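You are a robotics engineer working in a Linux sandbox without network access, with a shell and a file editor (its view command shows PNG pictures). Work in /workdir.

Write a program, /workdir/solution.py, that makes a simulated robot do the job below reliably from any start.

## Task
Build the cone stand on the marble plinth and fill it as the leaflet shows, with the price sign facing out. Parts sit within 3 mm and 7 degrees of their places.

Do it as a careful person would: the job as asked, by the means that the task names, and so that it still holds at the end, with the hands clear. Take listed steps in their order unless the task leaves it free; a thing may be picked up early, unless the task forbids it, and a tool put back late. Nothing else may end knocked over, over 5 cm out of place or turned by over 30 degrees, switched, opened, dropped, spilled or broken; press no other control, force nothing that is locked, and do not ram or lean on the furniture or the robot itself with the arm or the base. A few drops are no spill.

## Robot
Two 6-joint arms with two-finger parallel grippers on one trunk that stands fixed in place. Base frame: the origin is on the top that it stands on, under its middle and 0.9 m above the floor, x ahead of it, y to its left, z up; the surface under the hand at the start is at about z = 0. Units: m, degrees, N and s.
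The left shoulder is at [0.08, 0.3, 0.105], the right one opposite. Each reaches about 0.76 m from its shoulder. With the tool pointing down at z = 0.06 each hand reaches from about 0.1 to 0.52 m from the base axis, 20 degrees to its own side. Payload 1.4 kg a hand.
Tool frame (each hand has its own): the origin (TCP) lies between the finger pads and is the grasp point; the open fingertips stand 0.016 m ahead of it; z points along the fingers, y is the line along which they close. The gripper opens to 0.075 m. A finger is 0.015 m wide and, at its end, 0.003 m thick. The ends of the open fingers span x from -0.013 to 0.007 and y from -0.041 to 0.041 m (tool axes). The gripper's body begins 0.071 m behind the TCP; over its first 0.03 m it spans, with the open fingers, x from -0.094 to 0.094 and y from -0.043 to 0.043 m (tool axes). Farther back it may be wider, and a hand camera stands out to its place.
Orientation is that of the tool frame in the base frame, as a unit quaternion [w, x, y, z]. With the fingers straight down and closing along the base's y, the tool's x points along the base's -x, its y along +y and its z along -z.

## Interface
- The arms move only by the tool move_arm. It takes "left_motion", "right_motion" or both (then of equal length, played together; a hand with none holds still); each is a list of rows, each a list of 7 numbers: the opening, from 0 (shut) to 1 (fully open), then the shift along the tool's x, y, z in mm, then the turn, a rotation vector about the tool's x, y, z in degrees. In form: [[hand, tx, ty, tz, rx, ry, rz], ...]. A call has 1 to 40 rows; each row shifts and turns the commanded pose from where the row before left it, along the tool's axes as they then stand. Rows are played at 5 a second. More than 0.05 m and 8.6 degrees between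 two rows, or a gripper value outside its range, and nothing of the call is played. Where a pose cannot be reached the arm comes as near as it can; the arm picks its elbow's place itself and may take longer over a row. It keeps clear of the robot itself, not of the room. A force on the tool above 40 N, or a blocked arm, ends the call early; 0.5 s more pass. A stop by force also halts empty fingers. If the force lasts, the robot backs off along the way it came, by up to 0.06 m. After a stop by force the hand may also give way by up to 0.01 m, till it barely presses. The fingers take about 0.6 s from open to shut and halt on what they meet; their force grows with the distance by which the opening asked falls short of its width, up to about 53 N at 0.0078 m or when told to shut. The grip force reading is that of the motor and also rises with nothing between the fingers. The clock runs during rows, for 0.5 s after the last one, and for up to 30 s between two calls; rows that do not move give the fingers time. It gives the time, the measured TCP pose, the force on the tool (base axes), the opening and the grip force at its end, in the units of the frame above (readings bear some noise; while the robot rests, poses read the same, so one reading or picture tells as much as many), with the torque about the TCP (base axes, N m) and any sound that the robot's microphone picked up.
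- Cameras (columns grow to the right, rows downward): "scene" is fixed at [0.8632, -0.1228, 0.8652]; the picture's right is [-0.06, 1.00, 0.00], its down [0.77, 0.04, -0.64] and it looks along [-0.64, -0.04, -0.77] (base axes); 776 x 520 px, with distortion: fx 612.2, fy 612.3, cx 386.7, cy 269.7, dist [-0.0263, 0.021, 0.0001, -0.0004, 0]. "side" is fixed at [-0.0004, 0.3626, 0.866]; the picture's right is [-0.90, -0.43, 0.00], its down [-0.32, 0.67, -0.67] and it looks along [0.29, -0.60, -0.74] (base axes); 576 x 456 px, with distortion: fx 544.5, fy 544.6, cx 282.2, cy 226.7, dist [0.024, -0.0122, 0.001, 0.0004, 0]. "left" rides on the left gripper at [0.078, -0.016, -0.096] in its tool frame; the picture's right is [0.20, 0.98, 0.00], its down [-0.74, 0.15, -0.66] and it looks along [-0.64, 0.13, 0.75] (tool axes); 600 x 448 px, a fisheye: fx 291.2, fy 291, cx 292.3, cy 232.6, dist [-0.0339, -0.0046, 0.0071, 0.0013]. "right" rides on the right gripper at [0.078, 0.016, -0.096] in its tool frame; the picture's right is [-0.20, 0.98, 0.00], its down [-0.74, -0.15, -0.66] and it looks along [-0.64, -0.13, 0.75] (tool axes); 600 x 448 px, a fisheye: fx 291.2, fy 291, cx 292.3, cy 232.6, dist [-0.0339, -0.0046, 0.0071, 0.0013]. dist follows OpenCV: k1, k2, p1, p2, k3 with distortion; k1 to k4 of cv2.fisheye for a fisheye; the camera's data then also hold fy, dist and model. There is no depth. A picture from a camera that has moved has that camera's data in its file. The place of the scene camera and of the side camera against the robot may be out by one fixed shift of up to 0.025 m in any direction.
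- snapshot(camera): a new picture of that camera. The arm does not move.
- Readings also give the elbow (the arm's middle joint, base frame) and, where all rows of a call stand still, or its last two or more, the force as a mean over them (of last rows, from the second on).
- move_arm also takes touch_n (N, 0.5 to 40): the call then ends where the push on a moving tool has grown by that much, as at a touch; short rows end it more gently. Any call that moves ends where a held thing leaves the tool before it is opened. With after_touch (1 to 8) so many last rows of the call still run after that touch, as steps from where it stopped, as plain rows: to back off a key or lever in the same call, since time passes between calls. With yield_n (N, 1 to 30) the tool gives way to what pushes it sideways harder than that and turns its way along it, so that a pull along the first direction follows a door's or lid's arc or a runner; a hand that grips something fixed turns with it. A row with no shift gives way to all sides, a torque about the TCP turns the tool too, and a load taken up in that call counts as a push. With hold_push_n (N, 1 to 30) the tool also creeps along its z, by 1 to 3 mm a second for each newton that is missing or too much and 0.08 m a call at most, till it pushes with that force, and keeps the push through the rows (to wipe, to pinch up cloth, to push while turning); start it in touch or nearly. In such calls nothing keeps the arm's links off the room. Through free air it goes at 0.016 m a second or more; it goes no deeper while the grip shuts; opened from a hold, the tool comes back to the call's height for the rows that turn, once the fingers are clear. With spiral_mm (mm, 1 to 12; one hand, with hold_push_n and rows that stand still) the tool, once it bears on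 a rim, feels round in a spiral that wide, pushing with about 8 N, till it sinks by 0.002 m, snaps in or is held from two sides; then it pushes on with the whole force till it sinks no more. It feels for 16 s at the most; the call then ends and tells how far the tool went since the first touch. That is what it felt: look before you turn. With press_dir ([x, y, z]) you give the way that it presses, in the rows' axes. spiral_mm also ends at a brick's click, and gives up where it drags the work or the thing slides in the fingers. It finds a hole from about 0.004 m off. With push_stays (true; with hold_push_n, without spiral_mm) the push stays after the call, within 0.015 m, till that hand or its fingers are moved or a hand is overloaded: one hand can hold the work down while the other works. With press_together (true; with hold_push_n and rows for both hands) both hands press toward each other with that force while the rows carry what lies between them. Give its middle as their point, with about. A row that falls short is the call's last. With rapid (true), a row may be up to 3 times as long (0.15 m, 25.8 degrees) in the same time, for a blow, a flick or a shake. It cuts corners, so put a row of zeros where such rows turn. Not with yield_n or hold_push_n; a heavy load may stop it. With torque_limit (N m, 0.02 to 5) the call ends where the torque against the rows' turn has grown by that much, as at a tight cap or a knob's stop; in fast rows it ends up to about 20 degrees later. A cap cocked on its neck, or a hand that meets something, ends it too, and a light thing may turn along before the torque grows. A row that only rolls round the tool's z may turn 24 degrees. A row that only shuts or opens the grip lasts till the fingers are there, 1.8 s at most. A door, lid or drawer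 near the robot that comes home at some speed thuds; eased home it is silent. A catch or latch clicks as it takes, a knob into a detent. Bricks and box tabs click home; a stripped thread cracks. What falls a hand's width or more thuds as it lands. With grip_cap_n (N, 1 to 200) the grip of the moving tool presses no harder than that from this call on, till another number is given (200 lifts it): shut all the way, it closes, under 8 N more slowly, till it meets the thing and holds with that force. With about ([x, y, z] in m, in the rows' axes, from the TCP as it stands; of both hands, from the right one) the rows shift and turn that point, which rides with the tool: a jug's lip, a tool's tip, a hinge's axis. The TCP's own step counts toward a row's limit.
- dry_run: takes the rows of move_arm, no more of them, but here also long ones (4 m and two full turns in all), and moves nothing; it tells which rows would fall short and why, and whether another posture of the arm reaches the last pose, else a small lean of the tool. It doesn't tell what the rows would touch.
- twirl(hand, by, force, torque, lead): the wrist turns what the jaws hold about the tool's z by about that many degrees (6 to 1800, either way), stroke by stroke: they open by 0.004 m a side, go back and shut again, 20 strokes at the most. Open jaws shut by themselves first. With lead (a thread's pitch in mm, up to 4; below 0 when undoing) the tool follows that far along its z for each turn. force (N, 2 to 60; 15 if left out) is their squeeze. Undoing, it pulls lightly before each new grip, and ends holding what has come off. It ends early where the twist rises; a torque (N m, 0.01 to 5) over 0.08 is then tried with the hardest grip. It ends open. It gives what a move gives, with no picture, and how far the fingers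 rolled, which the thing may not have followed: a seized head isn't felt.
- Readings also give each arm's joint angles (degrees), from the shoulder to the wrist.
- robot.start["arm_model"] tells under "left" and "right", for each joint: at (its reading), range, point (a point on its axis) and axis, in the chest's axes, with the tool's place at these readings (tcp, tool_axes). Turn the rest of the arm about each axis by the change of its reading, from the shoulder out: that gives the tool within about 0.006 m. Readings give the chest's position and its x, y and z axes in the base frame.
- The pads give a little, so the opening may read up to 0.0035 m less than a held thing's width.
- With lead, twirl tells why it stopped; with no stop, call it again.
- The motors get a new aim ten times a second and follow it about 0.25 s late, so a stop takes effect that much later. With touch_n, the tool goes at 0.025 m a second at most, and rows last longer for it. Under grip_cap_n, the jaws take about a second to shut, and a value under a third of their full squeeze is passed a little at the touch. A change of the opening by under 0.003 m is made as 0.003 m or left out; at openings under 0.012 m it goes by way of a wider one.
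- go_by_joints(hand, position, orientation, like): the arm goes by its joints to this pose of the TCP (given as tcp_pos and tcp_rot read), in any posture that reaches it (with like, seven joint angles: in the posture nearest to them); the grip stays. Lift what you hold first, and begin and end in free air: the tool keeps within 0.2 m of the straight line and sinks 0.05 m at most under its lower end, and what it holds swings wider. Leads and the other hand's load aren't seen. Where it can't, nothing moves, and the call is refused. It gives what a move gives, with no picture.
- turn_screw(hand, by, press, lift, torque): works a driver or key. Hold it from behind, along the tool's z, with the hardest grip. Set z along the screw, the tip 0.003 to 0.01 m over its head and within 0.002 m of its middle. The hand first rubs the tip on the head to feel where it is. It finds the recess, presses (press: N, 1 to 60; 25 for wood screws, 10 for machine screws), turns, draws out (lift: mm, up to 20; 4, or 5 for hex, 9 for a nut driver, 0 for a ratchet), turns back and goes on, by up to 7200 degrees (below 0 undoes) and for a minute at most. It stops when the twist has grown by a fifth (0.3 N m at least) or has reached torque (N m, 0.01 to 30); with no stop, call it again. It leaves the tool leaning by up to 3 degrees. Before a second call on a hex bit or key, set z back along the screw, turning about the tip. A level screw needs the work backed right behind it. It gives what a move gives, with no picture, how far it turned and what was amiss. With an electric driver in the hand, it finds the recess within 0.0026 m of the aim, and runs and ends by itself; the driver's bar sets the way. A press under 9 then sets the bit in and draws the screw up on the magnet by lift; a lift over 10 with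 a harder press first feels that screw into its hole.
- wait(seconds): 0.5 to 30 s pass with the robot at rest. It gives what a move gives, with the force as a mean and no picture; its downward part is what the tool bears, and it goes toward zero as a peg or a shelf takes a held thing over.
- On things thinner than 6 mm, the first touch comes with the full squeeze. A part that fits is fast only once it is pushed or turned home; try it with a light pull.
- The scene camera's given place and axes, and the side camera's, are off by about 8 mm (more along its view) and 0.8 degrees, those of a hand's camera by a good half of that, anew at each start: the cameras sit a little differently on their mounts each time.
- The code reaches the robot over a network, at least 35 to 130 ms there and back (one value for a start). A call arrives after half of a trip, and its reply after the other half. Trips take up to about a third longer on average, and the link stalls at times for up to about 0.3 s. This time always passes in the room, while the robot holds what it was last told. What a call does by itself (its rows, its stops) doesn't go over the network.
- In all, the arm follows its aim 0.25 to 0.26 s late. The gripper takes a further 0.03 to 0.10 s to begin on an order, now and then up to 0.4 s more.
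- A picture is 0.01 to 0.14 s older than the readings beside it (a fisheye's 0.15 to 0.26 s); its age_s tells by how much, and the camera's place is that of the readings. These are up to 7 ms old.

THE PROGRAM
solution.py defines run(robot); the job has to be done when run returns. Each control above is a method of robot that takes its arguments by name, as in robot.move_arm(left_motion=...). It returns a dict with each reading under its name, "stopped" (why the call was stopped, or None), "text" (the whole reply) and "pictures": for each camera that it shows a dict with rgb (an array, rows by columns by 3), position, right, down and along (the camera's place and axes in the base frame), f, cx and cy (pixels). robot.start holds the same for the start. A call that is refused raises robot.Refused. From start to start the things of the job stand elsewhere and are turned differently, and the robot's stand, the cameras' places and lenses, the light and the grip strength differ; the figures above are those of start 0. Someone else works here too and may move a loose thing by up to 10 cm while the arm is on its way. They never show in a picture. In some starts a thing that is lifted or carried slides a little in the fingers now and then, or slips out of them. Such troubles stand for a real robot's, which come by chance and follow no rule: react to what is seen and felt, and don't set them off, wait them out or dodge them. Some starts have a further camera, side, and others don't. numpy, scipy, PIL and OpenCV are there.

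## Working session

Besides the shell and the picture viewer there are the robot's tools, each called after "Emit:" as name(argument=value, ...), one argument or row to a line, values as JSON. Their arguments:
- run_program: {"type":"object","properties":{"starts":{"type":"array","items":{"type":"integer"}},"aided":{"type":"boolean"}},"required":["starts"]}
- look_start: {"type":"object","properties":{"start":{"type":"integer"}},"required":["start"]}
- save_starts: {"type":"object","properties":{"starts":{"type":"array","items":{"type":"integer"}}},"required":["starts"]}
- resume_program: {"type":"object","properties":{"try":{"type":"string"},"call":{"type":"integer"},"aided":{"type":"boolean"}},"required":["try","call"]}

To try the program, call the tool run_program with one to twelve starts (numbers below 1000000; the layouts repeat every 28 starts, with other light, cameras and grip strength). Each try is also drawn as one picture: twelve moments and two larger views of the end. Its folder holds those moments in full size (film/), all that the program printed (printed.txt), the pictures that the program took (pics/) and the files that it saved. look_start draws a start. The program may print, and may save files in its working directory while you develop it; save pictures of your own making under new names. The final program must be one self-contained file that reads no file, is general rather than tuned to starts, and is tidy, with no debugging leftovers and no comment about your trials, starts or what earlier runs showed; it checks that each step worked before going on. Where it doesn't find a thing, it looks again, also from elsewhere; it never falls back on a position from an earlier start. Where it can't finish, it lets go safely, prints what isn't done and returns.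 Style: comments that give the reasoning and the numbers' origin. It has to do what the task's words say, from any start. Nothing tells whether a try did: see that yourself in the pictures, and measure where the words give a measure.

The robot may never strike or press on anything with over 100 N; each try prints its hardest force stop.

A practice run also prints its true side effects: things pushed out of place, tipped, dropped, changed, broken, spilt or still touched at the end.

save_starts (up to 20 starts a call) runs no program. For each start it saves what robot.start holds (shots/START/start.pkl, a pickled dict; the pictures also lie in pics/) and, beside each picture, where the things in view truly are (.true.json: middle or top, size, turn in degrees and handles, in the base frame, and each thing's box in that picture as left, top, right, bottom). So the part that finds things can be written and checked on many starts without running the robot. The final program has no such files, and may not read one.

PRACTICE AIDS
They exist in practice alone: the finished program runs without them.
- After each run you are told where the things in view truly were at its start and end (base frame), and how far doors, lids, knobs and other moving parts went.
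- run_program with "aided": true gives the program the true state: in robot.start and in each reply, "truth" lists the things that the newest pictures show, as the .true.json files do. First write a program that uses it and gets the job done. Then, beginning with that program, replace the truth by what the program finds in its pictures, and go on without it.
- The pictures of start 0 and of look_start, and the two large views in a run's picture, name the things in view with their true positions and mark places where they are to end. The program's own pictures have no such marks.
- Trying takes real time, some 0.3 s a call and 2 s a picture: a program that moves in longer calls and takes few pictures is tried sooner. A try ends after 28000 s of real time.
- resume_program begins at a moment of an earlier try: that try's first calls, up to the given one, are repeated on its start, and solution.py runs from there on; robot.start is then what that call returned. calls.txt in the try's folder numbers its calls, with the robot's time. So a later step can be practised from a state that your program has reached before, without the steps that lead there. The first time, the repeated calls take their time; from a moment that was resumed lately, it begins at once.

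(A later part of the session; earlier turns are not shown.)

Emit:
run_program(
  starts=[200,214,204,198,209,217],
)

```text
start 200: the program ran to its end; ended at 1776 s after 600 calls; force stops 0; side effects: water bottle/cap was pushed out of place; picture: runs/012_start200/film.png
truly, at the start (base frame, m): marble plinth middle [0.264, -0.202, 0.011], turned -56.0 degrees; pink upright middle [0.245, -0.615, 0.054], turned 7.0 degrees; pink upright middle [0.334, -0.605, 0.054], turned 7.0 degrees; white holed shelf middle [0.311, -0.487, 0.028], turned 7.0 degrees; price sign middle [0.423, -0.594, 0.036], turned -83.0 degrees; red snack cone middle [0.51, -0.017, 0.027], turned 111.0 degrees; yellow snack cone middle [0.402, 0.06, 0.027], turned 81.0 degrees; green snack cone middle [0.396, 0.231, 0.027], turned -88.0 degrees; water bottle cap middle [0.382, 0.263, 0.007], turned -90.0 degrees; leaflet middle [0.525, -0.285, 0.133], turned -83.0 degrees; wooden cone board middle [0.42, 0.101, 0.03], turned -89.0 degrees; wooden parts board middle [0.316, -0.537, 0.012], turned -83.0 degrees; water bottle middle [0.678, 0.154, 0.106], turned -98.0 degrees; zested lime middle [0.73, -0.41, 0.027], turned -159.0 degrees; small black dish middle [0.755, -0.425, 0.015], turned -90.0 degrees; empty flavouring bottle middle [0.776, -0.402, 0.029], turned -90.0 degrees
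truly, at the end (base frame, m): marble plinth middle [0.264, -0.202, 0.011], turned -56.0 degrees; pink upright middle [0.212, -0.099, 0.052], turned 34.0 degrees; pink upright middle [0.341, -0.29, 0.052], turned 34.0 degrees; white holed shelf middle [0.277, -0.194, 0.082], turned -56.0 degrees; price sign middle [0.231, -0.225, 0.034], turned -56.0 degrees; red snack cone middle [0.239, -0.137, 0.075], turned 64.0 degrees; yellow snack cone middle [0.275, -0.194, 0.075], turned 139.0 degrees; green snack cone middle [0.315, -0.25, 0.075], turned -101.0 degrees; wooden parts board middle [0.316, -0.537, 0.012], turned -83.0 degrees
l+50/54(2) prsi+70/84(1) | slid [ 0.4 -0.1 -0.  -0.3  0.2 -0.1] sd [0.9 0.3 0.8 0.3 1.  0.3] at [-1.2 -2.5 31.2 -0.6 -0.3 -0.4]
#561 1668s WATCH
#563 1676s look r pl+73/80(2) prsi+107/116(1) | slid [ 0.2 -0.   0.7 -0.2  0.2 -0.2] sd [0.5 0.3 0.4 0.3 0.5 0.3] at [-1.6 -2.4 32.  -0.5 -0.3 -0.3]
#565 1678s look l pl+49/55(1) prsi+73/84(1) | slid [ 0.3  0.   0.7 -0.2  0.4 -0.2] sd [0.4 0.2 0.4 0.2 0.5 0.2] at [ 2.2 -0.5 30.2  0.3 -0.3 -0.1]
#566 1678s look r pl+72/81(1) prsi+101/114(1) | slid [ 0.4  0.   0.8 -0.2  0.2 -0.3] sd [0.3 0.2 0.3 0.2 0.4 0.2] at [ 2.  -0.5 30.3  0.4 -0.2 -0.1]
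#572 1684s look l pl+46/52(1) prsi+71/84(1) | slid [ 0.3  0.   0.8 -0.2  0.3 -0.3] sd [0.4 0.2 0.3 0.2 0.5 0.2] at [ 0.9  1.5 17.7  0.1 -0.2  0.2]
#573 1684s look r pl+68/80(1) prsi+98/112(1) | slid [ 0.4  0.   0.8 -0.3  0.1 -0.3] sd [0.3 0.2 0.3 0.2 0.4 0.2] at [ 0.8  1.5 17.7  0.1  0.   0.1]
#576 1687s look l pl+45/47(2) prsi+70/84(1) | slid [ 0.4  0.   0.8 -0.3  0.2 -0.3] sd [0.3 0.2 0.3 0.2 0.4 0.2] at [-0.1  0.7 15.9 -0.1  0.1  0.1]
#577 1687s look r pl+67/80(2) prsi+102/112(1) | slid [ 0.5 -0.   0.8 -0.3  0.1 -0.3] sd [0.3 0.2 0.3 0.2 0.4 0.2] at [-0.1  0.8 15.9 -0.1  0.2  0. ]
#580 1690s look l pl+45/48(1) prsi+66/72(1) | slid [ 0.7 -0.   0.7 -0.4 -0.  -0.2] sd [0.6 0.2 0.6 0.3 1.  0.2] at [-0.1 -0.3  2.7 -0.2  0.7  0.1]
#581 1690s look r pl+65/77(1) prsi+81/98(1) | slid [ 0.5 -0.   0.6 -0.5  0.2 -0.2] sd [0.4 0.2 0.3 0.3 0.6 0.2] at [-0.  -0.3  2.5 -0.2  0.4  0. ]
#585 1702s look l pl+43/47(1) prsi+107/112(0)
#591 1734s look r pl+70/88(1) prsi+115/119(4)
#591 1734s sits price sign True [-0.  -0.5  0.5 -0.5 -1.1 -0.2]
#591 1734s REVIEW
#593 1738s look r pl+71/93(3)
#596 1751s look r pl+80/94(0)
#599 1768s look r pl+84/91(1)
The stand is built and filled.
right [-0.86, 1.83, -1.15, 0.04, -0.69, 0.07] [0.05, -0.11, 0.58, 0.5, -0.71, 4.89] [0.0, 0.05, -0.06, 0.43, 0.75, 0.0] [0.0, 0.0, -0.0, 0.0, 0.0, -0.0] [-2.66, 5.4, 9.06, 0.4, -0.12, -0.11]
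left [3.75, -3.53, -1.6, -0.04, -1.21, 0.08] [0.06, 0.83, -0.29, 2.24, 0.26, -2.33] [0.0, 0.03, 0.1, 0.4, 0.8, 0.0] [0.0, 0.0, -0.0, -0.0, -0.0, -0.0] [-3.02, 2.02, 7.7, -0.29, 0.23, 0.34]
   pl [ 259.8 -204.9    0.2] pabo [ 312.2 -539.8   -0.1] cobo [412.4  91.1  -0.1] le [ 520.2 -286.6   -0. ] sh [ 271.5 -196.3   82.3] fiup [ 336.4 -291.9   52.4] seup [ 206.7 -102.1   52.8] prsi [ 226.1 -227.4   34.6] reco [ 234.  -139.8   73.1] yeco [ 270.5 -196.4   73.2] grco [ 310.1 -252.2   73.1] boca [446.4 258.4  -0. ]
real 3926 s, cpu 175 s

start 214: the program ran to its end; ended at 1531 s after 552 calls; force stops 0; side effects: none; picture: runs/012_start214/film.png
truly, at the start (base frame, m): marble plinth middle [0.183, -0.022, 0.011], turned -87.0 degrees; pink upright middle [0.22, -0.536, 0.054], turned 5.0 degrees; pink upright middle [0.309, -0.528, 0.054], turned 5.0 degrees; white holed shelf middle [0.288, -0.409, 0.028], turned 5.0 degrees; price sign middle [0.399, -0.519, 0.036], turned -85.0 degrees; red snack cone middle [0.423, 0.286, 0.027], turned -38.0 degrees; yellow snack cone middle [0.502, 0.269, 0.027], turned 102.0 degrees; green snack cone middle [0.517, 0.112, 0.027], turned -69.0 degrees; water bottle cap middle [0.382, 0.312, 0.007], turned -90.0 degrees; wooden cone board middle [0.438, 0.159, 0.03], turned -92.0 degrees; wooden parts board middle [0.293, -0.459, 0.012], turned -85.0 degrees; water bottle middle [0.678, 0.204, 0.106], turned -98.0 degrees
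truly, at the end (base frame, m): marble plinth middle [0.183, -0.022, 0.011], turned -87.0 degrees; pink upright middle [0.203, -0.135, 0.052], turned 3.0 degrees; pink upright middle [0.19, 0.094, 0.052], turned 3.0 degrees; white holed shelf middle [0.196, -0.02, 0.082], turned 93.0 degrees; price sign middle [0.143, -0.024, 0.034], turned -87.0 degrees; red snack cone middle [0.192, 0.046, 0.075], turned -105.0 degrees; yellow snack cone middle [0.197, -0.021, 0.075], turned -132.0 degrees; green snack cone middle [0.2, -0.088, 0.075], turned -158.0 degrees; wooden parts board middle [0.293, -0.459, 0.012], turned -85.0 degrees; water bottle cap middle [0.382, 0.312, 0.007], turned -90.0 degrees
truly, parts that move: gas lighter trigger slides from 0 (shut) to 6 (open) mm: -0 at the start, -0 to -0 on the way, -0 at the end
1392s look l pl+72/73(0) prsi?0/0(-1) | slid [-0.   0.   0.1 -0.  -0.  -0.1] sd [0.5 1.8 1.8 3.8 0.8 0.9] at [-0.6  0.2 16.6 -0.1  0.1  0. ]
   #515 TEXT ['the right tool went since the first touch: [0.0003, 0.0001, 0.0002]']
#517 1412s look r pl?17/18(1) prsi?0/1(-1) yeco?21/37(5)>21/39(9) grco?20/46(7)>32/41(22) | slid [-0.   0.   0.1 -0.  -0.  -0.1] sd [0.5 2.  2.  4.1 0.8 0.9] at [ 1.1 -0.4 12.5  1.   3.6 -0.6]
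#518 1412s look l pl+72/73(3) prsi?0/0(-1) | slid [-0.   0.   0.1 -0.  -0.  -0.1] sd [0.5 2.  2.  4.1 0.8 0.9] at [ 1.1 -0.4 12.5  1.   3.6 -0.6]
#522 1418s look r pl?17/18(1) prsi?0/0(-1) grco+26/46(3)>33/45(14) | slid [-0.   0.   0.1 -0.  -0.  -0.1] sd [0.5 2.  2.  4.1 0.8 0.9] at [-1.   1.1 28.6 -0.3 -0.2 -0.3]
#523 1418s look l pl+69/69(1) prsi?0/0(-1) | slid [-0.   0.   0.1 -0.  -0.  -0.1] sd [0.5 2.  2.  4.1 0.8 0.9] at [-1.   1.1 28.6 -0.3 -0.2 -0.3]
#526 1421s look r pl+18/20(0) prsi?0/0(-1) | slid [-0.   0.   0.1 -0.  -0.  -0.1] sd [0.5 2.  2.  4.2 0.8 0.9] at [ 0.3 -0.5 16.2 -0.  -0.2  0.1]
#527 1421s look l pl+69/70(0) prsi?0/0(-1) | slid [-0.   0.   0.1 -0.  -0.  -0.1] sd [0.5 2.  2.  4.2 0.8 0.9] at [ 0.3 -0.5 16.2 -0.1 -0.2  0.1]
#530 1424s look r pl?18/19(0) prsi?0/0(-1) | slid [-0.   0.   0.1 -0.  -0.  -0.1] sd [0.5 2.2 2.1 4.5 0.9 0.9] at [-2.4 -1.8 -0.8  0.   1.9 -0.1]
#531 1424s look l pl+68/70(1) prsi?0/0(-1) | slid [-0.   0.   0.1 -0.  -0.  -0.1] sd [0.5 2.2 2.2 4.5 0.9 0.9] at [-2.4 -1.8 -0.8  0.   1.9 -0.1]
#536 1444s look r pl+20/24(1) prsi?0/0(-1)
#540 1464s look r pl+76/93(1) seup?24/54(10)>26/36(40) prsi+101/104(0)
#540 1464s sits price sign True [-0.3 -0.1  0.  -0.9 -0.6 -1.2]
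#540 1464s REVIEW
#542 1471s look r pl+71/87(3)
#546 1495s look r pl+79/88(2)
#549 1510s look r pl+98/112(0)
The stand is built and filled.
right [-0.91, 2.87, -2.11, -0.16, -1.48, -0.14] [-0.09, 0.63, 0.25, 1.08, -0.9, 4.91] [0.0, 0.05, -0.01, 0.44, 0.66, 0.0] [-0.0, 0.0, 0.0, -0.0, -0.0, 0.0] [2.27, 0.13, 1.42, -0.19, -0.18, 0.09]
left [0.31, -4.8, -1.67, -0.16, -1.29, 0.07] [0.05, 0.59, 0.21, 0.7, -0.38, -2.62] [0.0, 0.05, 0.02, 0.39, 0.61, 0.0] [-0.0, -0.0, -0.0, -0.0, 0.0, 0.0] [-1.47, -0.23, -6.31, -0.48, 0.2, 0.33]
   pl [178.  -24.9   0.2] pabo [ 285.7 -463.7   -0.1] cobo [434.4 155.6  -0.1] le [ 501.2 -216.9    0. ] sh [191.5 -23.1  82.2] fiup [185.9  91.4  52.3] seup [ 197.2 -138.3   52.2] prsi [137.9 -26.6  34.1] reco [187.4  43.5  72.7] yeco [191.8 -23.7  73.1] grco [194.6 -91.   73. ] boca [378.7 308.5  -0. ]
real 3465 s, cpu 127 s

start 204: the program ran to its end; ended at 1135 s after 387 calls; force stops 0; side effects: none; picture: runs/012_start204/film.png
truly, at the start (base frame, m): marble plinth middle [0.253, 0.062, 0.011], turned -163.0 degrees; pink upright middle [0.233, -0.315, 0.054], turned 0.0 degrees; pink upright middle [0.323, -0.315, 0.054], turned 0.0 degrees; white holed shelf middle [0.313, -0.195, 0.028], turned 0.0 degrees; price sign middle [0.413, -0.315, 0.036], turned -90.0 degrees; red snack cone middle [0.361, 0.276, 0.027], turned -45.0 degrees; yellow snack cone middle [0.568, 0.371, 0.067], turned -151.0 degrees; green snack cone middle [0.571, 0.306, 0.023], turned -104.0 degrees; wooden cone board middle [0.403, 0.355, 0.03], turned -90.0 degrees; wooden parts board middle [0.313, -0.245, 0.012], turned -90.0 degrees; water bottle cap middle [0.382, 0.512, 0.007], turned -90.0 degrees; water bottle middle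 [0.678, 0.404, 0.106], turned -98.0 degrees; leaflet middle [0.549, -0.02, 0.133], turned -90.0 degrees; purple mug middle [0.705, -0.39, 0.046], turned 13.0 degrees; zested lime middle [0.73, -0.16, 0.027], turned -159.0 degrees; small black dish middle [0.755, -0.175, 0.015], turned -90.0 degrees
truly, at the end (base frame, m): marble plinth middle [0.253, 0.062, 0.011], turned -163.0 degrees; pink upright middle [0.366, 0.083, 0.052], turned 107.0 degrees; pink upright middle [0.147, 0.014, 0.052], turned 108.0 degrees; white holed shelf middle [0.257, 0.049, 0.082], turned 18.0 degrees; price sign middle [0.24, 0.1, 0.034], turned -163.0 degrees; red snack cone middle [0.321, 0.069, 0.075], turned 29.0 degrees; yellow snack cone middle [0.257, 0.05, 0.075], turned -168.0 degrees; green snack cone middle [0.192, 0.029, 0.075], turned -13.0 degrees; water bottle cap middle [0.382, 0.512, 0.007], turned -90.0 degrees; wooden cone board middle [0.403, 0.355, 0.03], turned -90.0 degrees
s WATCH
#342 997s look l pl+91/95(2) prsi+111/126(2) | slid [-0.2 -0.1  1.3 -0.  -0.6 -0.3] sd [0.3 0.2 0.3 0.3 0.3 0.3] at [ 1.4 -1.1 32.3 -0.4 -0.5 -0.3]
#344 999s look r pl+48/50(1) prsi+64/82(1) | slid [-0.1 -0.1  1.3  0.  -0.6 -0.3] sd [0.4 0.2 0.3 0.2 0.4 0.2] at [ 0.8 -0.8 30.  -0.6 -0.4 -0.3]
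#345 999s look l pl+92/95(1) prsi+110/126(1) | slid [-0.2 -0.1  1.4 -0.  -0.7 -0.3] sd [0.3 0.2 0.2 0.2 0.3 0.2] at [ 1.  -0.9 30.  -0.5 -0.4 -0.3]
#351 1006s look r pl+50/53(3) prsi+67/82(1) | slid [-0.2 -0.1  1.4  0.  -0.7 -0.3] sd [0.3 0.2 0.3 0.2 0.4 0.2] at [-1.2  0.8 17.6  0.2  0.   0. ]
#352 1006s look l pl+80/84(1) prsi+101/125(1) | slid [-0.4 -0.1  1.5  0.1 -0.6 -0.3] sd [0.3 0.2 0.2 0.2 0.3 0.2] at [-1.1  0.8 17.6  0.2  0.2  0.1]
#356 1010s look r pl+49/55(0) prsi+71/83(0) | slid [-0.4 -0.1  1.5  0.1 -0.6 -0.3] sd [0.3 0.2 0.3 0.2 0.4 0.2] at [ 0.4 -0.5 18.  -0.4 -0.  -0. ]
#357 1010s look l pl+81/86(0) prsi+97/127(1) | slid [-0.5 -0.1  1.5  0.1 -0.4 -0.3] sd [0.3 0.2 0.2 0.2 0.3 0.2] at [ 0.4 -0.5 18.  -0.4  0.2 -0. ]
#360 1014s look r pl+45/48(0) prsi+65/72(1) | slid [-0.3 -0.1  1.5  0.2 -0.7 -0.4] sd [0.6 0.2 0.6 0.3 1.1 0.3] at [ 0.  -0.3  7.7 -0.2 -0.2  0.2]
#361 1014s look l pl+76/81(0) prsi+95/111(0) | slid [-0.5 -0.1  1.6  0.2 -0.2 -0.4] sd [0.3 0.2 0.3 0.3 0.4 0.2] at [ 0.  -0.3  7.8 -0.2  0.3  0.2]
#366 1030s look r pl+39/43(1) prsi+92/115(0)
#372 1065s look l pl+95/105(1) prsi+103/124(3)
#372 1065s sits price sign True [ 0.5 -0.5 -0.1 -0.4 -0.4  0.1]
#372 1065s REVIEW
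#375 1077s look l pl+66/71(2)
#377 1086s look l pl+81/86(2)
#379 1095s look l pl+99/102(1)
#382 1108s look l pl+75/79(2) fiup+50/63(2)
#384 1114s look l pl+87/90(3) fiup+57/61(1)
#384 1114s sits first upright True [ 0.4  0.6 -1.2 -0.3  0.3 -0.2]
The stand is built and filled.
right [5.16, -1.73, -0.48, -0.22, -1.03, -0.02] [-0.02, 0.44, -0.19, 0.56, 0.21, 1.08] [0.0, 0.04, 0.07, 0.37, 0.79, 0.0] [-0.0, -0.0, 0.0, -0.0, 0.0, 0.0] [-2.01, 0.03, 3.76, 0.29, 0.03, -0.17]
left [1.36, -0.21, -2.17, 0.28, -1.24, 0.49] [0.34, 0.45, -0.02, 0.02, -2.59, -1.56] [0.0, 0.05, 0.01, 0.38, 0.62, 0.0] [-0.0, 0.0, -0.0, -0.0, -0.0, -0.0] [-2.18, -0.24, 2.36, -0.05, 0.2, -0.17]
   pl [254.   60.    0.3] pabo [ 315.  -247.6   -0.2] cobo [404.9 354.8  -0.1] le [550.7 -20.8  -0. ] sh [258.3  47.2  82.2] fiup [149.2  11.7  51.2] seup [367.8  81.5  52.2] prsi [241.6  98.3  34.3] reco [322.5  67.7  72.8] yeco [258.2  48.1  72.9] grco [193.3  27.   72.9] boca [383.1 511.4  -0. ]
real 2330 s, cpu 95 s

start 198: the program ran to its end; ended at 1176 s after 374 calls; force stops 0; side effects: none; picture: runs/012_start198/film.png
truly, at the start (base frame, m): marble plinth middle [0.27, 0.027, 0.011], turned -178.0 degrees; pink upright middle [0.207, -0.3, 0.054], turned -2.0 degrees; pink upright middle [0.297, -0.303, 0.054], turned -2.0 degrees; white holed shelf middle [0.292, -0.183, 0.028], turned -2.0 degrees; price sign middle [0.387, -0.307, 0.036], turned -92.0 degrees; red snack cone middle [0.567, 0.35, 0.067], turned -168.0 degrees; yellow snack cone middle [0.355, 0.488, 0.027], turned -146.0 degrees; green snack cone middle [0.374, 0.267, 0.027], turned -150.0 degrees; wooden cone board middle [0.401, 0.36, 0.03], turned -85.0 degrees; wooden parts board middle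 [0.289, -0.233, 0.012], turned -92.0 degrees; purple mug middle [0.587, -0.429, 0.046], turned 13.0 degrees; water bottle cap middle [0.374, 0.517, 0.007], turned -85.0 degrees; water bottle middle [0.671, 0.433, 0.106], turned -93.0 degrees; leaflet middle [0.534, -0.017, 0.133], turned -92.0 degrees; small black dish middle [0.755, -0.175, 0.015], turned -90.0 degrees; gas lighter middle [0.819, -0.369, 0.01], turned -3.0 degrees
truly, at the end (base frame, m): marble plinth middle [0.27, 0.027, 0.011], turned -178.0 degrees; pink upright middle [0.386, 0.017, 0.052], turned 92.0 degrees; pink upright middle [0.156, 0.009, 0.052], turned 92.0 degrees; white holed shelf middle [0.271, 0.013, 0.082], turned 2.0 degrees; price sign middle [0.269, 0.067, 0.034], turned -179.0 degrees; red snack cone middle [0.339, 0.016, 0.075], turned 165.0 degrees; yellow snack cone middle [0.27, 0.012, 0.075], turned 49.0 degrees; green snack cone middle [0.204, 0.01, 0.075], turned 122.0 degrees; water bottle cap middle [0.374, 0.517, 0.007], turned -85.0 degrees; wooden cone board middle [0.401, 0.36, 0.03], turned -85.0 degrees
truly, parts that move: gas lighter trigger slides from 0 (shut) to 6 (open) mm: -0 at the start, -0 to -0 on the way, -0 at the end
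6  1.2 30.2  1.2 -0.1 -0.2]
#338 1079s look l pl+84/96(1) prsi+96/106(0) | slid [-0.7  0.3 -0.3  0.1  2.2 -0.6] sd [0.2 0.5 0.2 0.6 0.2 0.6] at [-0.3 -0.8 16.  -0.2 -0.3  0.3]
#340 1081s look l pl+87/95(1) prsi+93/106(0) | slid [-0.7  0.3 -0.2  0.1  2.3 -0.7] sd [0.2 0.5 0.2 0.6 0.2 0.5] at [-0.6 -0.1 17.3  0.2  0.1  0. ]
#343 1085s look l pl+73/81(0) prsi+84/97(0) | slid [-0.6  0.4 -0.3  0.1  1.7 -0.8] sd [0.3 0.7 0.3 1.2 0.2 0.5] at [-0.4  0.8 10.6  0.8  0.   0.5]
#344 1088s WATCH
#347 1101s look r pl+81/92(0) prsi+22/32(2) | slid [-0.7  0.4 -0.2  0.   1.6 -0.8] sd [0.4 1.1 0.4 1.2 0.3 0.6] at [-0.3  1.2 26.8  0.6 -0.1  0.3]
#349 1102s look l pl+89/97(0) prsi+93/106(1) | slid [-0.8  0.4 -0.2  0.   2.4 -0.8] sd [0.2 0.5 0.2 0.8 0.2 0.5] at [ 0.1  0.4 29.4  1.  -0.1 -0. ]
#350 1102s look r pl+81/93(0) prsi+22/26(2) | slid [-0.8  0.4  0.   0.   2.4 -0.8] sd [0.2 0.5 0.2 0.8 0.2 0.5] at [ 0.1  0.2 29.5  1.  -0.1 -0.1]
#353 1106s look l pl+85/96(1) prsi+90/106(1) | slid [-0.9  0.4  0.1 -0.   2.3 -0.8] sd [0.2 0.5 0.2 0.7 0.2 0.5] at [ 0.4 -0.4 16.8 -0.  -0.  -0. ]
#354 1106s look r pl+79/92(1) prsi+30/30(1) | slid [-0.9  0.3  0.2 -0.   2.3 -0.8] sd [0.2 0.5 0.2 0.7 0.2 0.4] at [ 0.3 -0.5 16.9 -0.  -0.  -0.1]
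#357 1110s look l pl+48/54(0) prsi+85/89(1) | slid [-0.8  0.4 -0.2 -0.1  1.7 -0.9] sd [0.3 0.7 0.3 1.4 0.2 0.5] at [-0.3  1.  -0.2 -0.5  0.   0.1]
#358 1110s look r pl+76/86(0) prsi+24/30(2) | slid [-0.9  0.3  0.2 -0.1  1.4 -0.9] sd [0.2 0.6 0.2 1.4 0.2 0.5] at [-0.3  0.5  0.  -0.8  0.   0. ]
#363 1128s look l pl+79/86(1) prsi+86/105(0)
#365 1133s look l pl+46/49(0) prsi+114/123(2)
#365 1133s sits price sign True [-0.3 -0.6 -0.2 -1.5 -0.3 -1.5]
#365 1133s REVIEW
#367 1142s look l pl+99/105(1)
#369 1150s look l pl+79/85(2)
#372 1162s look l pl+70/85(2)
The stand is built and filled.
right [3.96, 4.26, -0.78, -0.02, -0.61, -0.22] [-0.15, 0.04, 0.7, 3.42, -1.83, -0.22] [0.0, 0.05, -0.02, 0.41, 0.56, 0.0] [0.0, -0.0, -0.0, -0.0, -0.0, 0.0] [1.98, 0.94, 8.85, 0.1, 0.1, 0.09]
left [-3.69, -4.74, -0.29, -0.3, -0.68, -0.9] [-0.62, 0.11, -0.26, -0.31, 2.92, -6.41] [0.0, 0.05, 0.07, 0.45, 0.87, 0.0] [0.0, -0.0, -0.0, -0.0, 0.0, 0.0] [5.92, 0.67, -1.3, -0.47, -0.33, -0.22]
   pl [263.3  27.3   0.3] pabo [ 277.4 -233.9   -0.2] cobo [399.8 357.5  -0.1] le [526.8 -21.9  -0. ] sh [263.3  12.8  82.3] fiup [148.2  10.8  52. ] seup [379.   14.9  52.4] prsi [262.5  67.6  34.4] reco [331.7  15.1  73.1] yeco [262.3  12.7  73.1] grco [196.5  11.9  72.9]
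real 2545 s, cpu 120 s

start 209: the program ran to its end; ended at 12 s after 3 calls; force stops 0; side effects: none; picture: runs/012_start209/film.png
truly, at the start (base frame, m): marble plinth middle [0.271, -0.113, 0.011], turned -25.0 degrees; pink upright middle [0.225, -0.497, 0.054], turned 0.0 degrees; pink upright middle [0.315, -0.497, 0.054], turned 0.0 degrees; white holed shelf middle [0.305, -0.377, 0.028], turned 0.0 degrees; price sign middle [0.405, -0.496, 0.036], turned -90.0 degrees; red snack cone middle [0.543, 0.082, 0.027], turned 70.0 degrees; yellow snack cone middle [0.344, 0.285, 0.027], turned 39.0 degrees; green snack cone middle [0.4, 0.095, 0.027], turned 124.0 degrees; water bottle cap middle [0.382, 0.312, 0.007], turned -90.0 degrees; wooden cone board middle [0.403, 0.155, 0.03], turned -90.0 degrees; leaflet middle [0.54, -0.2, 0.133], turned -90.0 degrees; wooden parts board middle [0.305, -0.427, 0.012], turned -90.0 degrees; water bottle middle [0.678, 0.204, 0.106], turned -98.0 degrees; small black dish middle [0.755, -0.375, 0.015], turned -90.0 degrees; empty flavouring bottle middle [0.776, -0.352, 0.029], turned -90.0 degrees
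truly, at the end (base frame, m): marble plinth middle [0.271, -0.113, 0.011], turned -25.0 degrees; pink upright middle [0.225, -0.497, 0.054], turned 0.0 degrees; pink upright middle [0.315, -0.497, 0.054], turned 0.0 degrees; white holed shelf middle [0.305, -0.377, 0.028], turned 0.0 degrees; price sign middle [0.405, -0.496, 0.036], turned -90.0 degrees; red snack cone middle [0.543, 0.082, 0.027], turned 70.0 degrees; yellow snack cone middle [0.344, 0.285, 0.027], turned 39.0 degrees; green snack cone middle [0.4, 0.095, 0.027], turned 124.0 degrees; water bottle cap middle [0.382, 0.312, 0.007], turned -90.0 degrees; wooden cone board middle [0.403, 0.155, 0.03], turned -90.0 degrees; leaflet middle [0.54, -0.2, 0.133], turned -90.0 degrees; wooden parts board middle [0.305, -0.427, 0.012], turned -90.0 degrees; water bottle middle [0.678, 0.204, 0.106], turned -98.0 degrees; small black dish middle [0.755, -0.375, 0.015], turned -90.0 degrees; empty flavouring bottle middle [0.776, -0.352, 0.029], turned -90.0 degrees
#0 !! the robot refused: 1.0013333333333332 is not a number from 0 to 1
#0 !! the robot refused: 1.0013333333333332 is not a number from 0 to 1
#0 !! the robot refused: 1.0013333333333332 is not a number from 0 to 1
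Not in place: first upright, second upright, shelf, red cone, yellow cone, green cone, price sign
right [0.0, 0.0, 0.0, 0.0, 0.0, 0.0] [0.0, 0.0, 0.0, 0.0, 0.0, 0.0] [0.0, 0.0, 0.0, 0.0, 0.0, 0.0] [0.0, 0.0, 0.0, 0.0, 0.0, 0.0] [0.0, 0.0, 0.0, 0.0, 0.0, 0.0]
left [0.0, 0.0, 0.0, 0.0, 0.0, 0.0] [0.0, 0.0, 0.0, 0.0, 0.0, 0.0] [0.0, 0.0, 0.0, 0.0, 0.0, 0.0] [0.0, 0.0, 0.0, 0.0, 0.0, 0.0] [0.0, 0.0, 0.0, 0.0, 0.0, 0.0]
  
real 13 s, cpu 13 s

start 217: the program ran to its end; ended at 1320 s after 465 calls; force stops 0; side effects: none; picture: runs/012_start217/film.png
truly, at the start (base frame, m): marble plinth middle [0.338, 0.16, 0.011], turned -104.0 degrees; pink upright middle [0.226, -0.212, 0.054], turned -1.0 degrees; pink upright middle [0.316, -0.213, 0.054], turned -1.0 degrees; white holed shelf middle [0.309, -0.093, 0.028], turned -1.0 degrees; price sign middle [0.406, -0.215, 0.036], turned -91.0 degrees; red snack cone middle [0.549, 0.376, 0.026], turned -127.0 degrees; yellow snack cone middle [0.304, 0.389, 0.027], turned -71.0 degrees; green snack cone middle [0.546, 0.518, 0.027], turned -140.0 degrees; wooden parts board middle [0.308, -0.143, 0.012], turned -91.0 degrees; wooden cone board middle [0.403, 0.455, 0.03], turned -90.0 degrees; leaflet middle [0.549, 0.077, 0.133], turned -91.0 degrees; purple mug middle [0.657, -0.291, 0.046], turned -33.0 degrees; water bottle cap middle [0.382, 0.612, 0.007], turned -90.0 degrees; water bottle middle [0.678, 0.504, 0.106], turned -98.0 degrees; zested lime middle [0.73, -0.06, 0.027], turned -159.0 degrees; small black dish middle [0.755, -0.075, 0.015], turned -90.0 degrees
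truly, at the end (base frame, m): marble plinth middle [0.288, 0.164, 0.011], turned -105.0 degrees; pink upright middle [0.272, 0.049, 0.052], turned -15.0 degrees; pink upright middle [0.33, 0.272, 0.052], turned 165.0 degrees; white holed shelf middle [0.301, 0.16, 0.082], turned -105.0 degrees; price sign middle [0.249, 0.174, 0.034], turned -105.0 degrees; red snack cone middle [0.318, 0.227, 0.075], turned 30.0 degrees; yellow snack cone middle [0.303, 0.161, 0.075], turned 91.0 degrees; green snack cone middle [0.285, 0.094, 0.075], turned 117.0 degrees; water bottle cap middle [0.382, 0.612, 0.007], turned -90.0 degrees; wooden cone board middle [0.403, 0.455, 0.03], turned -90.0 degrees
pl+49/51(5) prsi+65/83(1) yeco?24/41(0)>25/42(3) | slid [ 0.6 -0.2  0.5  0.1  0.5  0.4] sd [0.7 0.2 0.6 0.2 0.6 0.2] at [-0.   0.9 16.  -0.1 -0.3 -0.2]
#423 1173s look r pl+49/51(1) prsi+66/84(1) | slid [ 0.5 -0.2  0.5  0.1  0.5  0.4] sd [0.6 0.2 0.6 0.2 0.6 0.2] at [ 0.2  0.8 17.7  0.2  0.2  0. ]
#426 1176s look r pl+49/52(0) prsi+63/84(1) | slid [ 0.6 -0.2  0.4  0.2  0.2  0.4] sd [0.8 0.2 0.7 0.3 1.  0.3] at [-1.9  0.7 12.8  0.1  0.4  0. ]
#427 1178s WATCH
#431 1199s look l pl+98/102(4) prsi+103/111(2) | slid [ 0.4 -0.2  0.5  0.2  0.6  0.4] sd [0.3 1.3 0.7 0.3 0.4 0.4] at [-1.1  1.3 26.5  0.1  0.6 -0.2]
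#433 1201s look r pl+54/57(0) prsi+67/85(0) | slid [ 0.5 -0.2  0.6  0.1  0.7  0.4] sd [0.5 0.2 0.5 0.2 0.4 0.2] at [-0.3  0.  31.9  0.1  0.2  0.2]
#434 1201s look l pl+99/101(2) prsi+99/110(0) | slid [ 0.4 -0.3  0.7  0.1  0.7  0.4] sd [0.3 0.2 0.3 0.2 0.3 0.2] at [-0.3  0.  31.9  0.1  0.2  0.2]
#437 1204s look r pl+50/52(1) prsi+72/85(0) | slid [ 0.4 -0.3  0.7  0.1  0.7  0.4] sd [0.4 0.2 0.3 0.2 0.4 0.2] at [-0.2  0.1 17.9  0.   0.1 -0.2]
#438 1204s look l pl+90/101(1) prsi+105/110(1) | slid [ 0.3 -0.3  0.7  0.1  0.8  0.4] sd [0.3 0.2 0.3 0.2 0.3 0.2] at [-0.   0.1 17.9  0.1  0.1 -0.2]
#441 1208s look r pl+45/49(0) prsi+59/74(0) | slid [ 0.2 -0.3  0.7  0.1  0.8  0.4] sd [0.7 0.2 0.6 0.3 1.  0.3] at [ 0.3  0.   5.6 -0.   0.2 -0.2]
#442 1208s look l pl+90/100(0) prsi+86/96(0) | slid [ 0.2 -0.3  0.7  0.1  0.9  0.4] sd [0.3 0.2 0.3 0.3 0.4 0.3] at [ 0.3  0.   5.5  0.   0.2 -0.2]
#448 1232s look r pl+52/54(2) prsi+106/111(0)
#455 1274s look l pl+59/68(3) prsi+112/123(4)
#455 1274s sits price sign True [-0.2 -0.1 -0.5 -0.4  0.1 -0.2]
#455 1274s REVIEW
#457 1281s look l pl+94/98(2)
#460 1292s look l pl+61/72(1)
#462 1301s look l pl+84/96(1)
The stand is built and filled.
right [-3.4, -0.89, 0.81, -0.18, -0.93, 0.42] [0.29, 0.3, -0.58, -2.35, 0.29, 0.17] [0.0, 0.06, 0.1, 0.22, 0.9, 0.0] [0.0, 0.0, -0.0, -0.0, 0.0, 0.0] [2.81, -2.45, -5.43, -0.59, -0.38, -0.68]
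left [3.31, 0.53, -2.08, 0.06, -1.38, 0.69] [0.48, 0.51, 0.48, 0.81, -1.4, -1.3] [0.0, 0.05, -0.03, 0.47, 0.65, 0.0] [0.0, -0.0, 0.0, 0.0, 0.0, -0.0] [-1.2, 0.02, -6.63, 0.15, -0.06, 0.23]
   pl [288.7 166.6   0.2] pabo [ 312.8 -141.2   -0.1] cobo [400.1 460.2  -0.1] le [550.7  83.6   0. ] sh [302.1 163.5  82.1] fiup [329.8 275.2  51.9] seup [274.4  51.7  52.1] prsi [249.3 176.4  34.2] reco [317.6 230.2  72.9] yeco [302.9 163.9  73.2] grco [286.7  96.8  73. ] boca [375.7 618.   -0. ]
real 2890 s, cpu 145 s
```

```bash
cd /workdir; grep -nE '!!|PICK|PLACE|plan|sits|DET|TEXT|CALIB|REVIEW' runs/012_start200/printed.txt | cut -c1-230
```

```text
1:#7 38s look s DET[pl [ 277.5 -212.1   -0. ] 170/170] DET[pabo [ 325.5 -557.3   -0. ] 102/120] DET[reco [521.3 -32.9  26.3] 90/96] DET[yeco [408.6  44.9  15.6] 86/96]
3:#13 70s look l pl+38/38(3) DET[cobo [420.1  98.6  -0. ] 142/152] DET[le [ 523.  -284.8    0. ] 136/136] DET[grco [404.5 231.5  18.5] 50/56]
5:#16 84s CALIBRATE
24:#57 264s plan first upright 0.0 right direct 0s
25:#57 264s PICK first upright right at [ 328.9 -607.7   54.7] grasp [-0.8  0.  26.9] y [0. 1. 0.] z [ 0.3  0.  -1. ] w 6.0 tool z [ 0.3  0.  -1. ] lift 28
27:#66 !! the right hand is held up: something is in its way
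29:#68 295s plan second upright 0.1 right direct 0s
30:#68 295s PICK second upright right at [ 239.4 -617.9   54.6] grasp [-0.8  0.  26.9] y [0. 1. 0.] z [ 0.3  0.  -1. ] w 6.0 tool z [ 0.3  0.  -1. ] lift 28
37:#83 320s plan second upright 0.0 right direct 0s
38:#83 320s PLACE second upright goal [ 205.3 -101.7   52.3] release 0
45:#99 364s sits second upright True [ 0.1  0.  -1.1 -0.3 -0.1  0.6]
47:#102 375s plan first upright 0.2 right direct 0s
48:#102 375s PICK first upright right at [ 329.4 -606.8   55.8] grasp [-2.1  0.  26.1] y [0. 1. 0.] z [ 0.7  0.  -0.7] w 6.0 tool z [ 0.7  0.1 -0.7] lift 28
54:#114 399s plan first upright 0.1 right direct 0s
55:#114 399s PLACE first upright goal [ 334.2 -292.    52.4] release 0
63:#136 446s sits first upright True [ 0.1 -0.1  0.3 -0.5 -0.1  0.2]
65:#140 468s plan shelf 0.1 right direct 0s
66:#140 468s PICK shelf right at [ 305.  -488.7   28.7] grasp [-0.8  0.   2.9] y [0. 1. 0.] z [ 0.3  0.  -1. ] w 57.0 tool z [ 0.3  0.  -1. ] lift 28
72:#151 487s plan shelf 0.1 right direct 0s
73:#151 487s PLACE shelf goal [ 269.3 -197.    82.1] release 0
82:#175 532s sits shelf True [0.  0.6 0.1 0.  0.1 0.2]
84:#180 556s plan yellow cone 3.4 right via 2s
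85:#180 556s PICK yellow cone right at [394.1  58.9  28.3] grasp [ 3.  0. 34.] y [-0. -1. -0.] z [-1.  0. -0.] w 54.0 tool z [ 0.2  0.2 -0.9] lift 28
92:#198 606s plan yellow cone 3.1 right via 1s
93:#198 606s PLACE yellow cone stopover [ 323.1 -490.3   26.5] release 1.5
99:#215 654s plan yellow cone 0.1 right direct 1s
100:#215 654s PICK yellow cone right at [ 322.9 -490.3   28. ] grasp [ 2.6  0.  35.5] y [-0. -1. -0.] z [-0.9  0.  -0.5] w 55.0 tool z [-0.1 -0.3 -0.9] lift 28
107:#228 682s plan yellow cone 0.1 right direct 1s
108:#228 682s PLACE yellow cone goal [ 270.6 -197.    73.2] release 1.5
114:#244 723s sits yellow cone True [-1.  -0.4 -0.  -0.2  0.  -0. ]
116:#248 743s plan red cone 4.4 left direct 1s
117:#248 743s PICK red cone left at [502.5 -18.2  27.3] grasp [12.5  0.  44. ] y [-0. -1. -0.] z [-1.  0. -0.] w 55.0 tool z [ 0.3 -0.5 -0.8] lift 28
123:#262 793s plan red cone 0.4 left direct 1s
124:#262 793s PLACE red cone goal [ 232.5 -140.7   73.1] release 10.0
130:#279 854s sits red cone True [-0.5  1.2  0.  -1.8  0.1  0. ]
132:#283 875s plan green cone 2.1 right direct 1s
133:#283 875s PICK green cone right at [391.4 229.3  27.3] grasp [ 6.4  0.  50.4] y [-0. -1. -0.] z [-0.7  0.  -0.7] w 55.0 tool z [ 0.6  0.2 -0.7] lift 28
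139:#301 927s plan green cone 0.1 right direct 1s
140:#301 927s PLACE green cone goal [ 309.2 -253.2   73.2] release 1.5
141:   #302 TEXT ['stopped in row 9 (right hand): the held thing left the tool; the commanded pose is now the measured one']
142:#303 !! the green cone slipped out of the fingers
143:#307 956s look s pl+92/101(0) DET[grco [385.9 268.3  69.3] 56/60]
145:#309 966s plan green cone 0.2 right direct 1s
146:#309 966s PICK green cone right at [361.6 282.6  25.7] grasp [ 2.6  0.  35.5] y [-0. -1. -0.] z [-0.9  0.  -0.5] w 55.0 tool z [ 0.5  0.6 -0.6] lift 28
148:#318 1005s look r grco-10/89(9)>12/88(96)>29/90(2012) DET[grco [449.7 299.3  11.3] 60/79]
149:#320 !! the green cone is no longer where it was
150:#326 1042s look l grco-13/92(24)>15/91(30)>32/86(1729) DET[grco [413.4 251.4   7.4] 59/75]
151:#329 1056s look l grco+1/57(1)>4/66(42)>55/68(8290) DET[boca [446.8 258.2  -0. ] 38/40]
152:#329 1056s plan green cone 7.3 right via 4s
153:#329 1056s PICK green cone right at [380.4 234.6   8.7] grasp [  8.7  -0.  -22.3] y [0. 1. 0.] z [-1.   0.   0.3] w 28.0 tool z [ 0.6  0.5 -0.6] lift 70
156:#339 !! the green cone is no longer where it was
157:#343 1128s look s pl+90/100(0) cobo+23/140(6)>136/146(359) grco-11/65(3)>13/61(14) DET[grco [362.3 223.1  48. ] 60/60]
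158:#345 1138s look l cobo?26/60(2)>28/59(7) grco-7/99(11)>13/101(32)>29/88(1801) boca?18/37(0)>18/36(0) DET[grco [373.6 234.6  16. ] 76/87]
160:#348 1153s plan green cone 3.7 left via 1s
161:#348 1153s PICK green cone left at [372.  235.1  17. ] grasp [ 2.9  0.  44.8] y [0. 1. 0.] z [-1.   0.  -0.3] w 56.0 tool z [ 0.1 -0.3 -1. ] lift 28
168:#362 1176s plan green cone 3.2 left via 1s
169:#362 1176s PLACE green cone stopover [451.4  10.2  26.5] release 1.5
175:#376 1206s plan green cone 0.6 right direct 1s
176:#376 1206s PICK green cone right at [451.4  10.2  27. ] grasp [ 2.9  0.  44.8] y [-0. -1. -0.] z [-1.   0.  -0.3] w 55.0 tool z [ 0.2  0.2 -1. ] lift 28
182:#390 1250s plan green cone 0.2 right direct 0s
183:#390 1250s PLACE green cone goal [ 309.4 -253.4   73.2] release 1.5
189:#406 1296s sits green cone True [-0.7  0.7 -0.3 -0.8 -0.1 -0. ]
191:#409 1306s plan price sign 7.5 right direct 0s
192:#409 1306s PICK price sign right at [ 420.1 -597.9   37. ] grasp [-9.   0.  36.6] y [0. 1. 0.] z [ 0.5  0.  -0.9] w 6.0 tool z [ 0.1 -0.5 -0.9] lift 28
198:#422 1332s plan price sign 7.8 right direct 0s
199:#422 1332s PLACE price sign goal [ 226.5 -227.4   34.4] release 7
223:   #474 TEXT ['the right tool went since the first touch: [-0.0006, 0.0004, -0.0011]']
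230:   #489 TEXT ['the right tool went since the first touch: [-0.0006, 0.0009, -0.0011]']
237:   #507 TEXT ['the right tool went since the first touch: [-0.0005, 0.0006, -0.001]']
240:#512 !! the price sign does not go into its place
241:#512 1498s plan price sign 12.4 right direct 1s
242:#512 1498s PLACE price sign goal [ 226.5 -227.7   34.4] release 7
243:   #515 TEXT ['right hand out of reach, approached as far as the arm can: row 2 (row 2: joint 6 at its end (1 is at the shoulder); short by 0.013 m and 0.0 degrees)']
244:#516 !! the right arm stopped on its way: out of reach
245:#516 1517s plan price sign 10.3 right via 2s
246:#516 1517s PLACE price sign stopover [325.6 116.7  72.2] release 0
258:#545 1616s plan price sign 7.3 left direct 0s
259:#545 1616s PICK price sign left at [324.7 118.3  72.1] grasp [-9.   0.  36.6] y [0. 1. 0.] z [ 0.5  0.  -0.9] w 6.0 tool z [ 0.5  0.2 -0.9] lift 28
265:#556 1638s plan price sign 3.8 left direct 0s
266:#556 1638s PLACE price sign goal [ 226.6 -227.6   34.5] release 7
280:#591 1734s sits price sign True [-0.  -0.5  0.5 -0.5 -1.1 -0.2]
281:#591 1734s REVIEW
```

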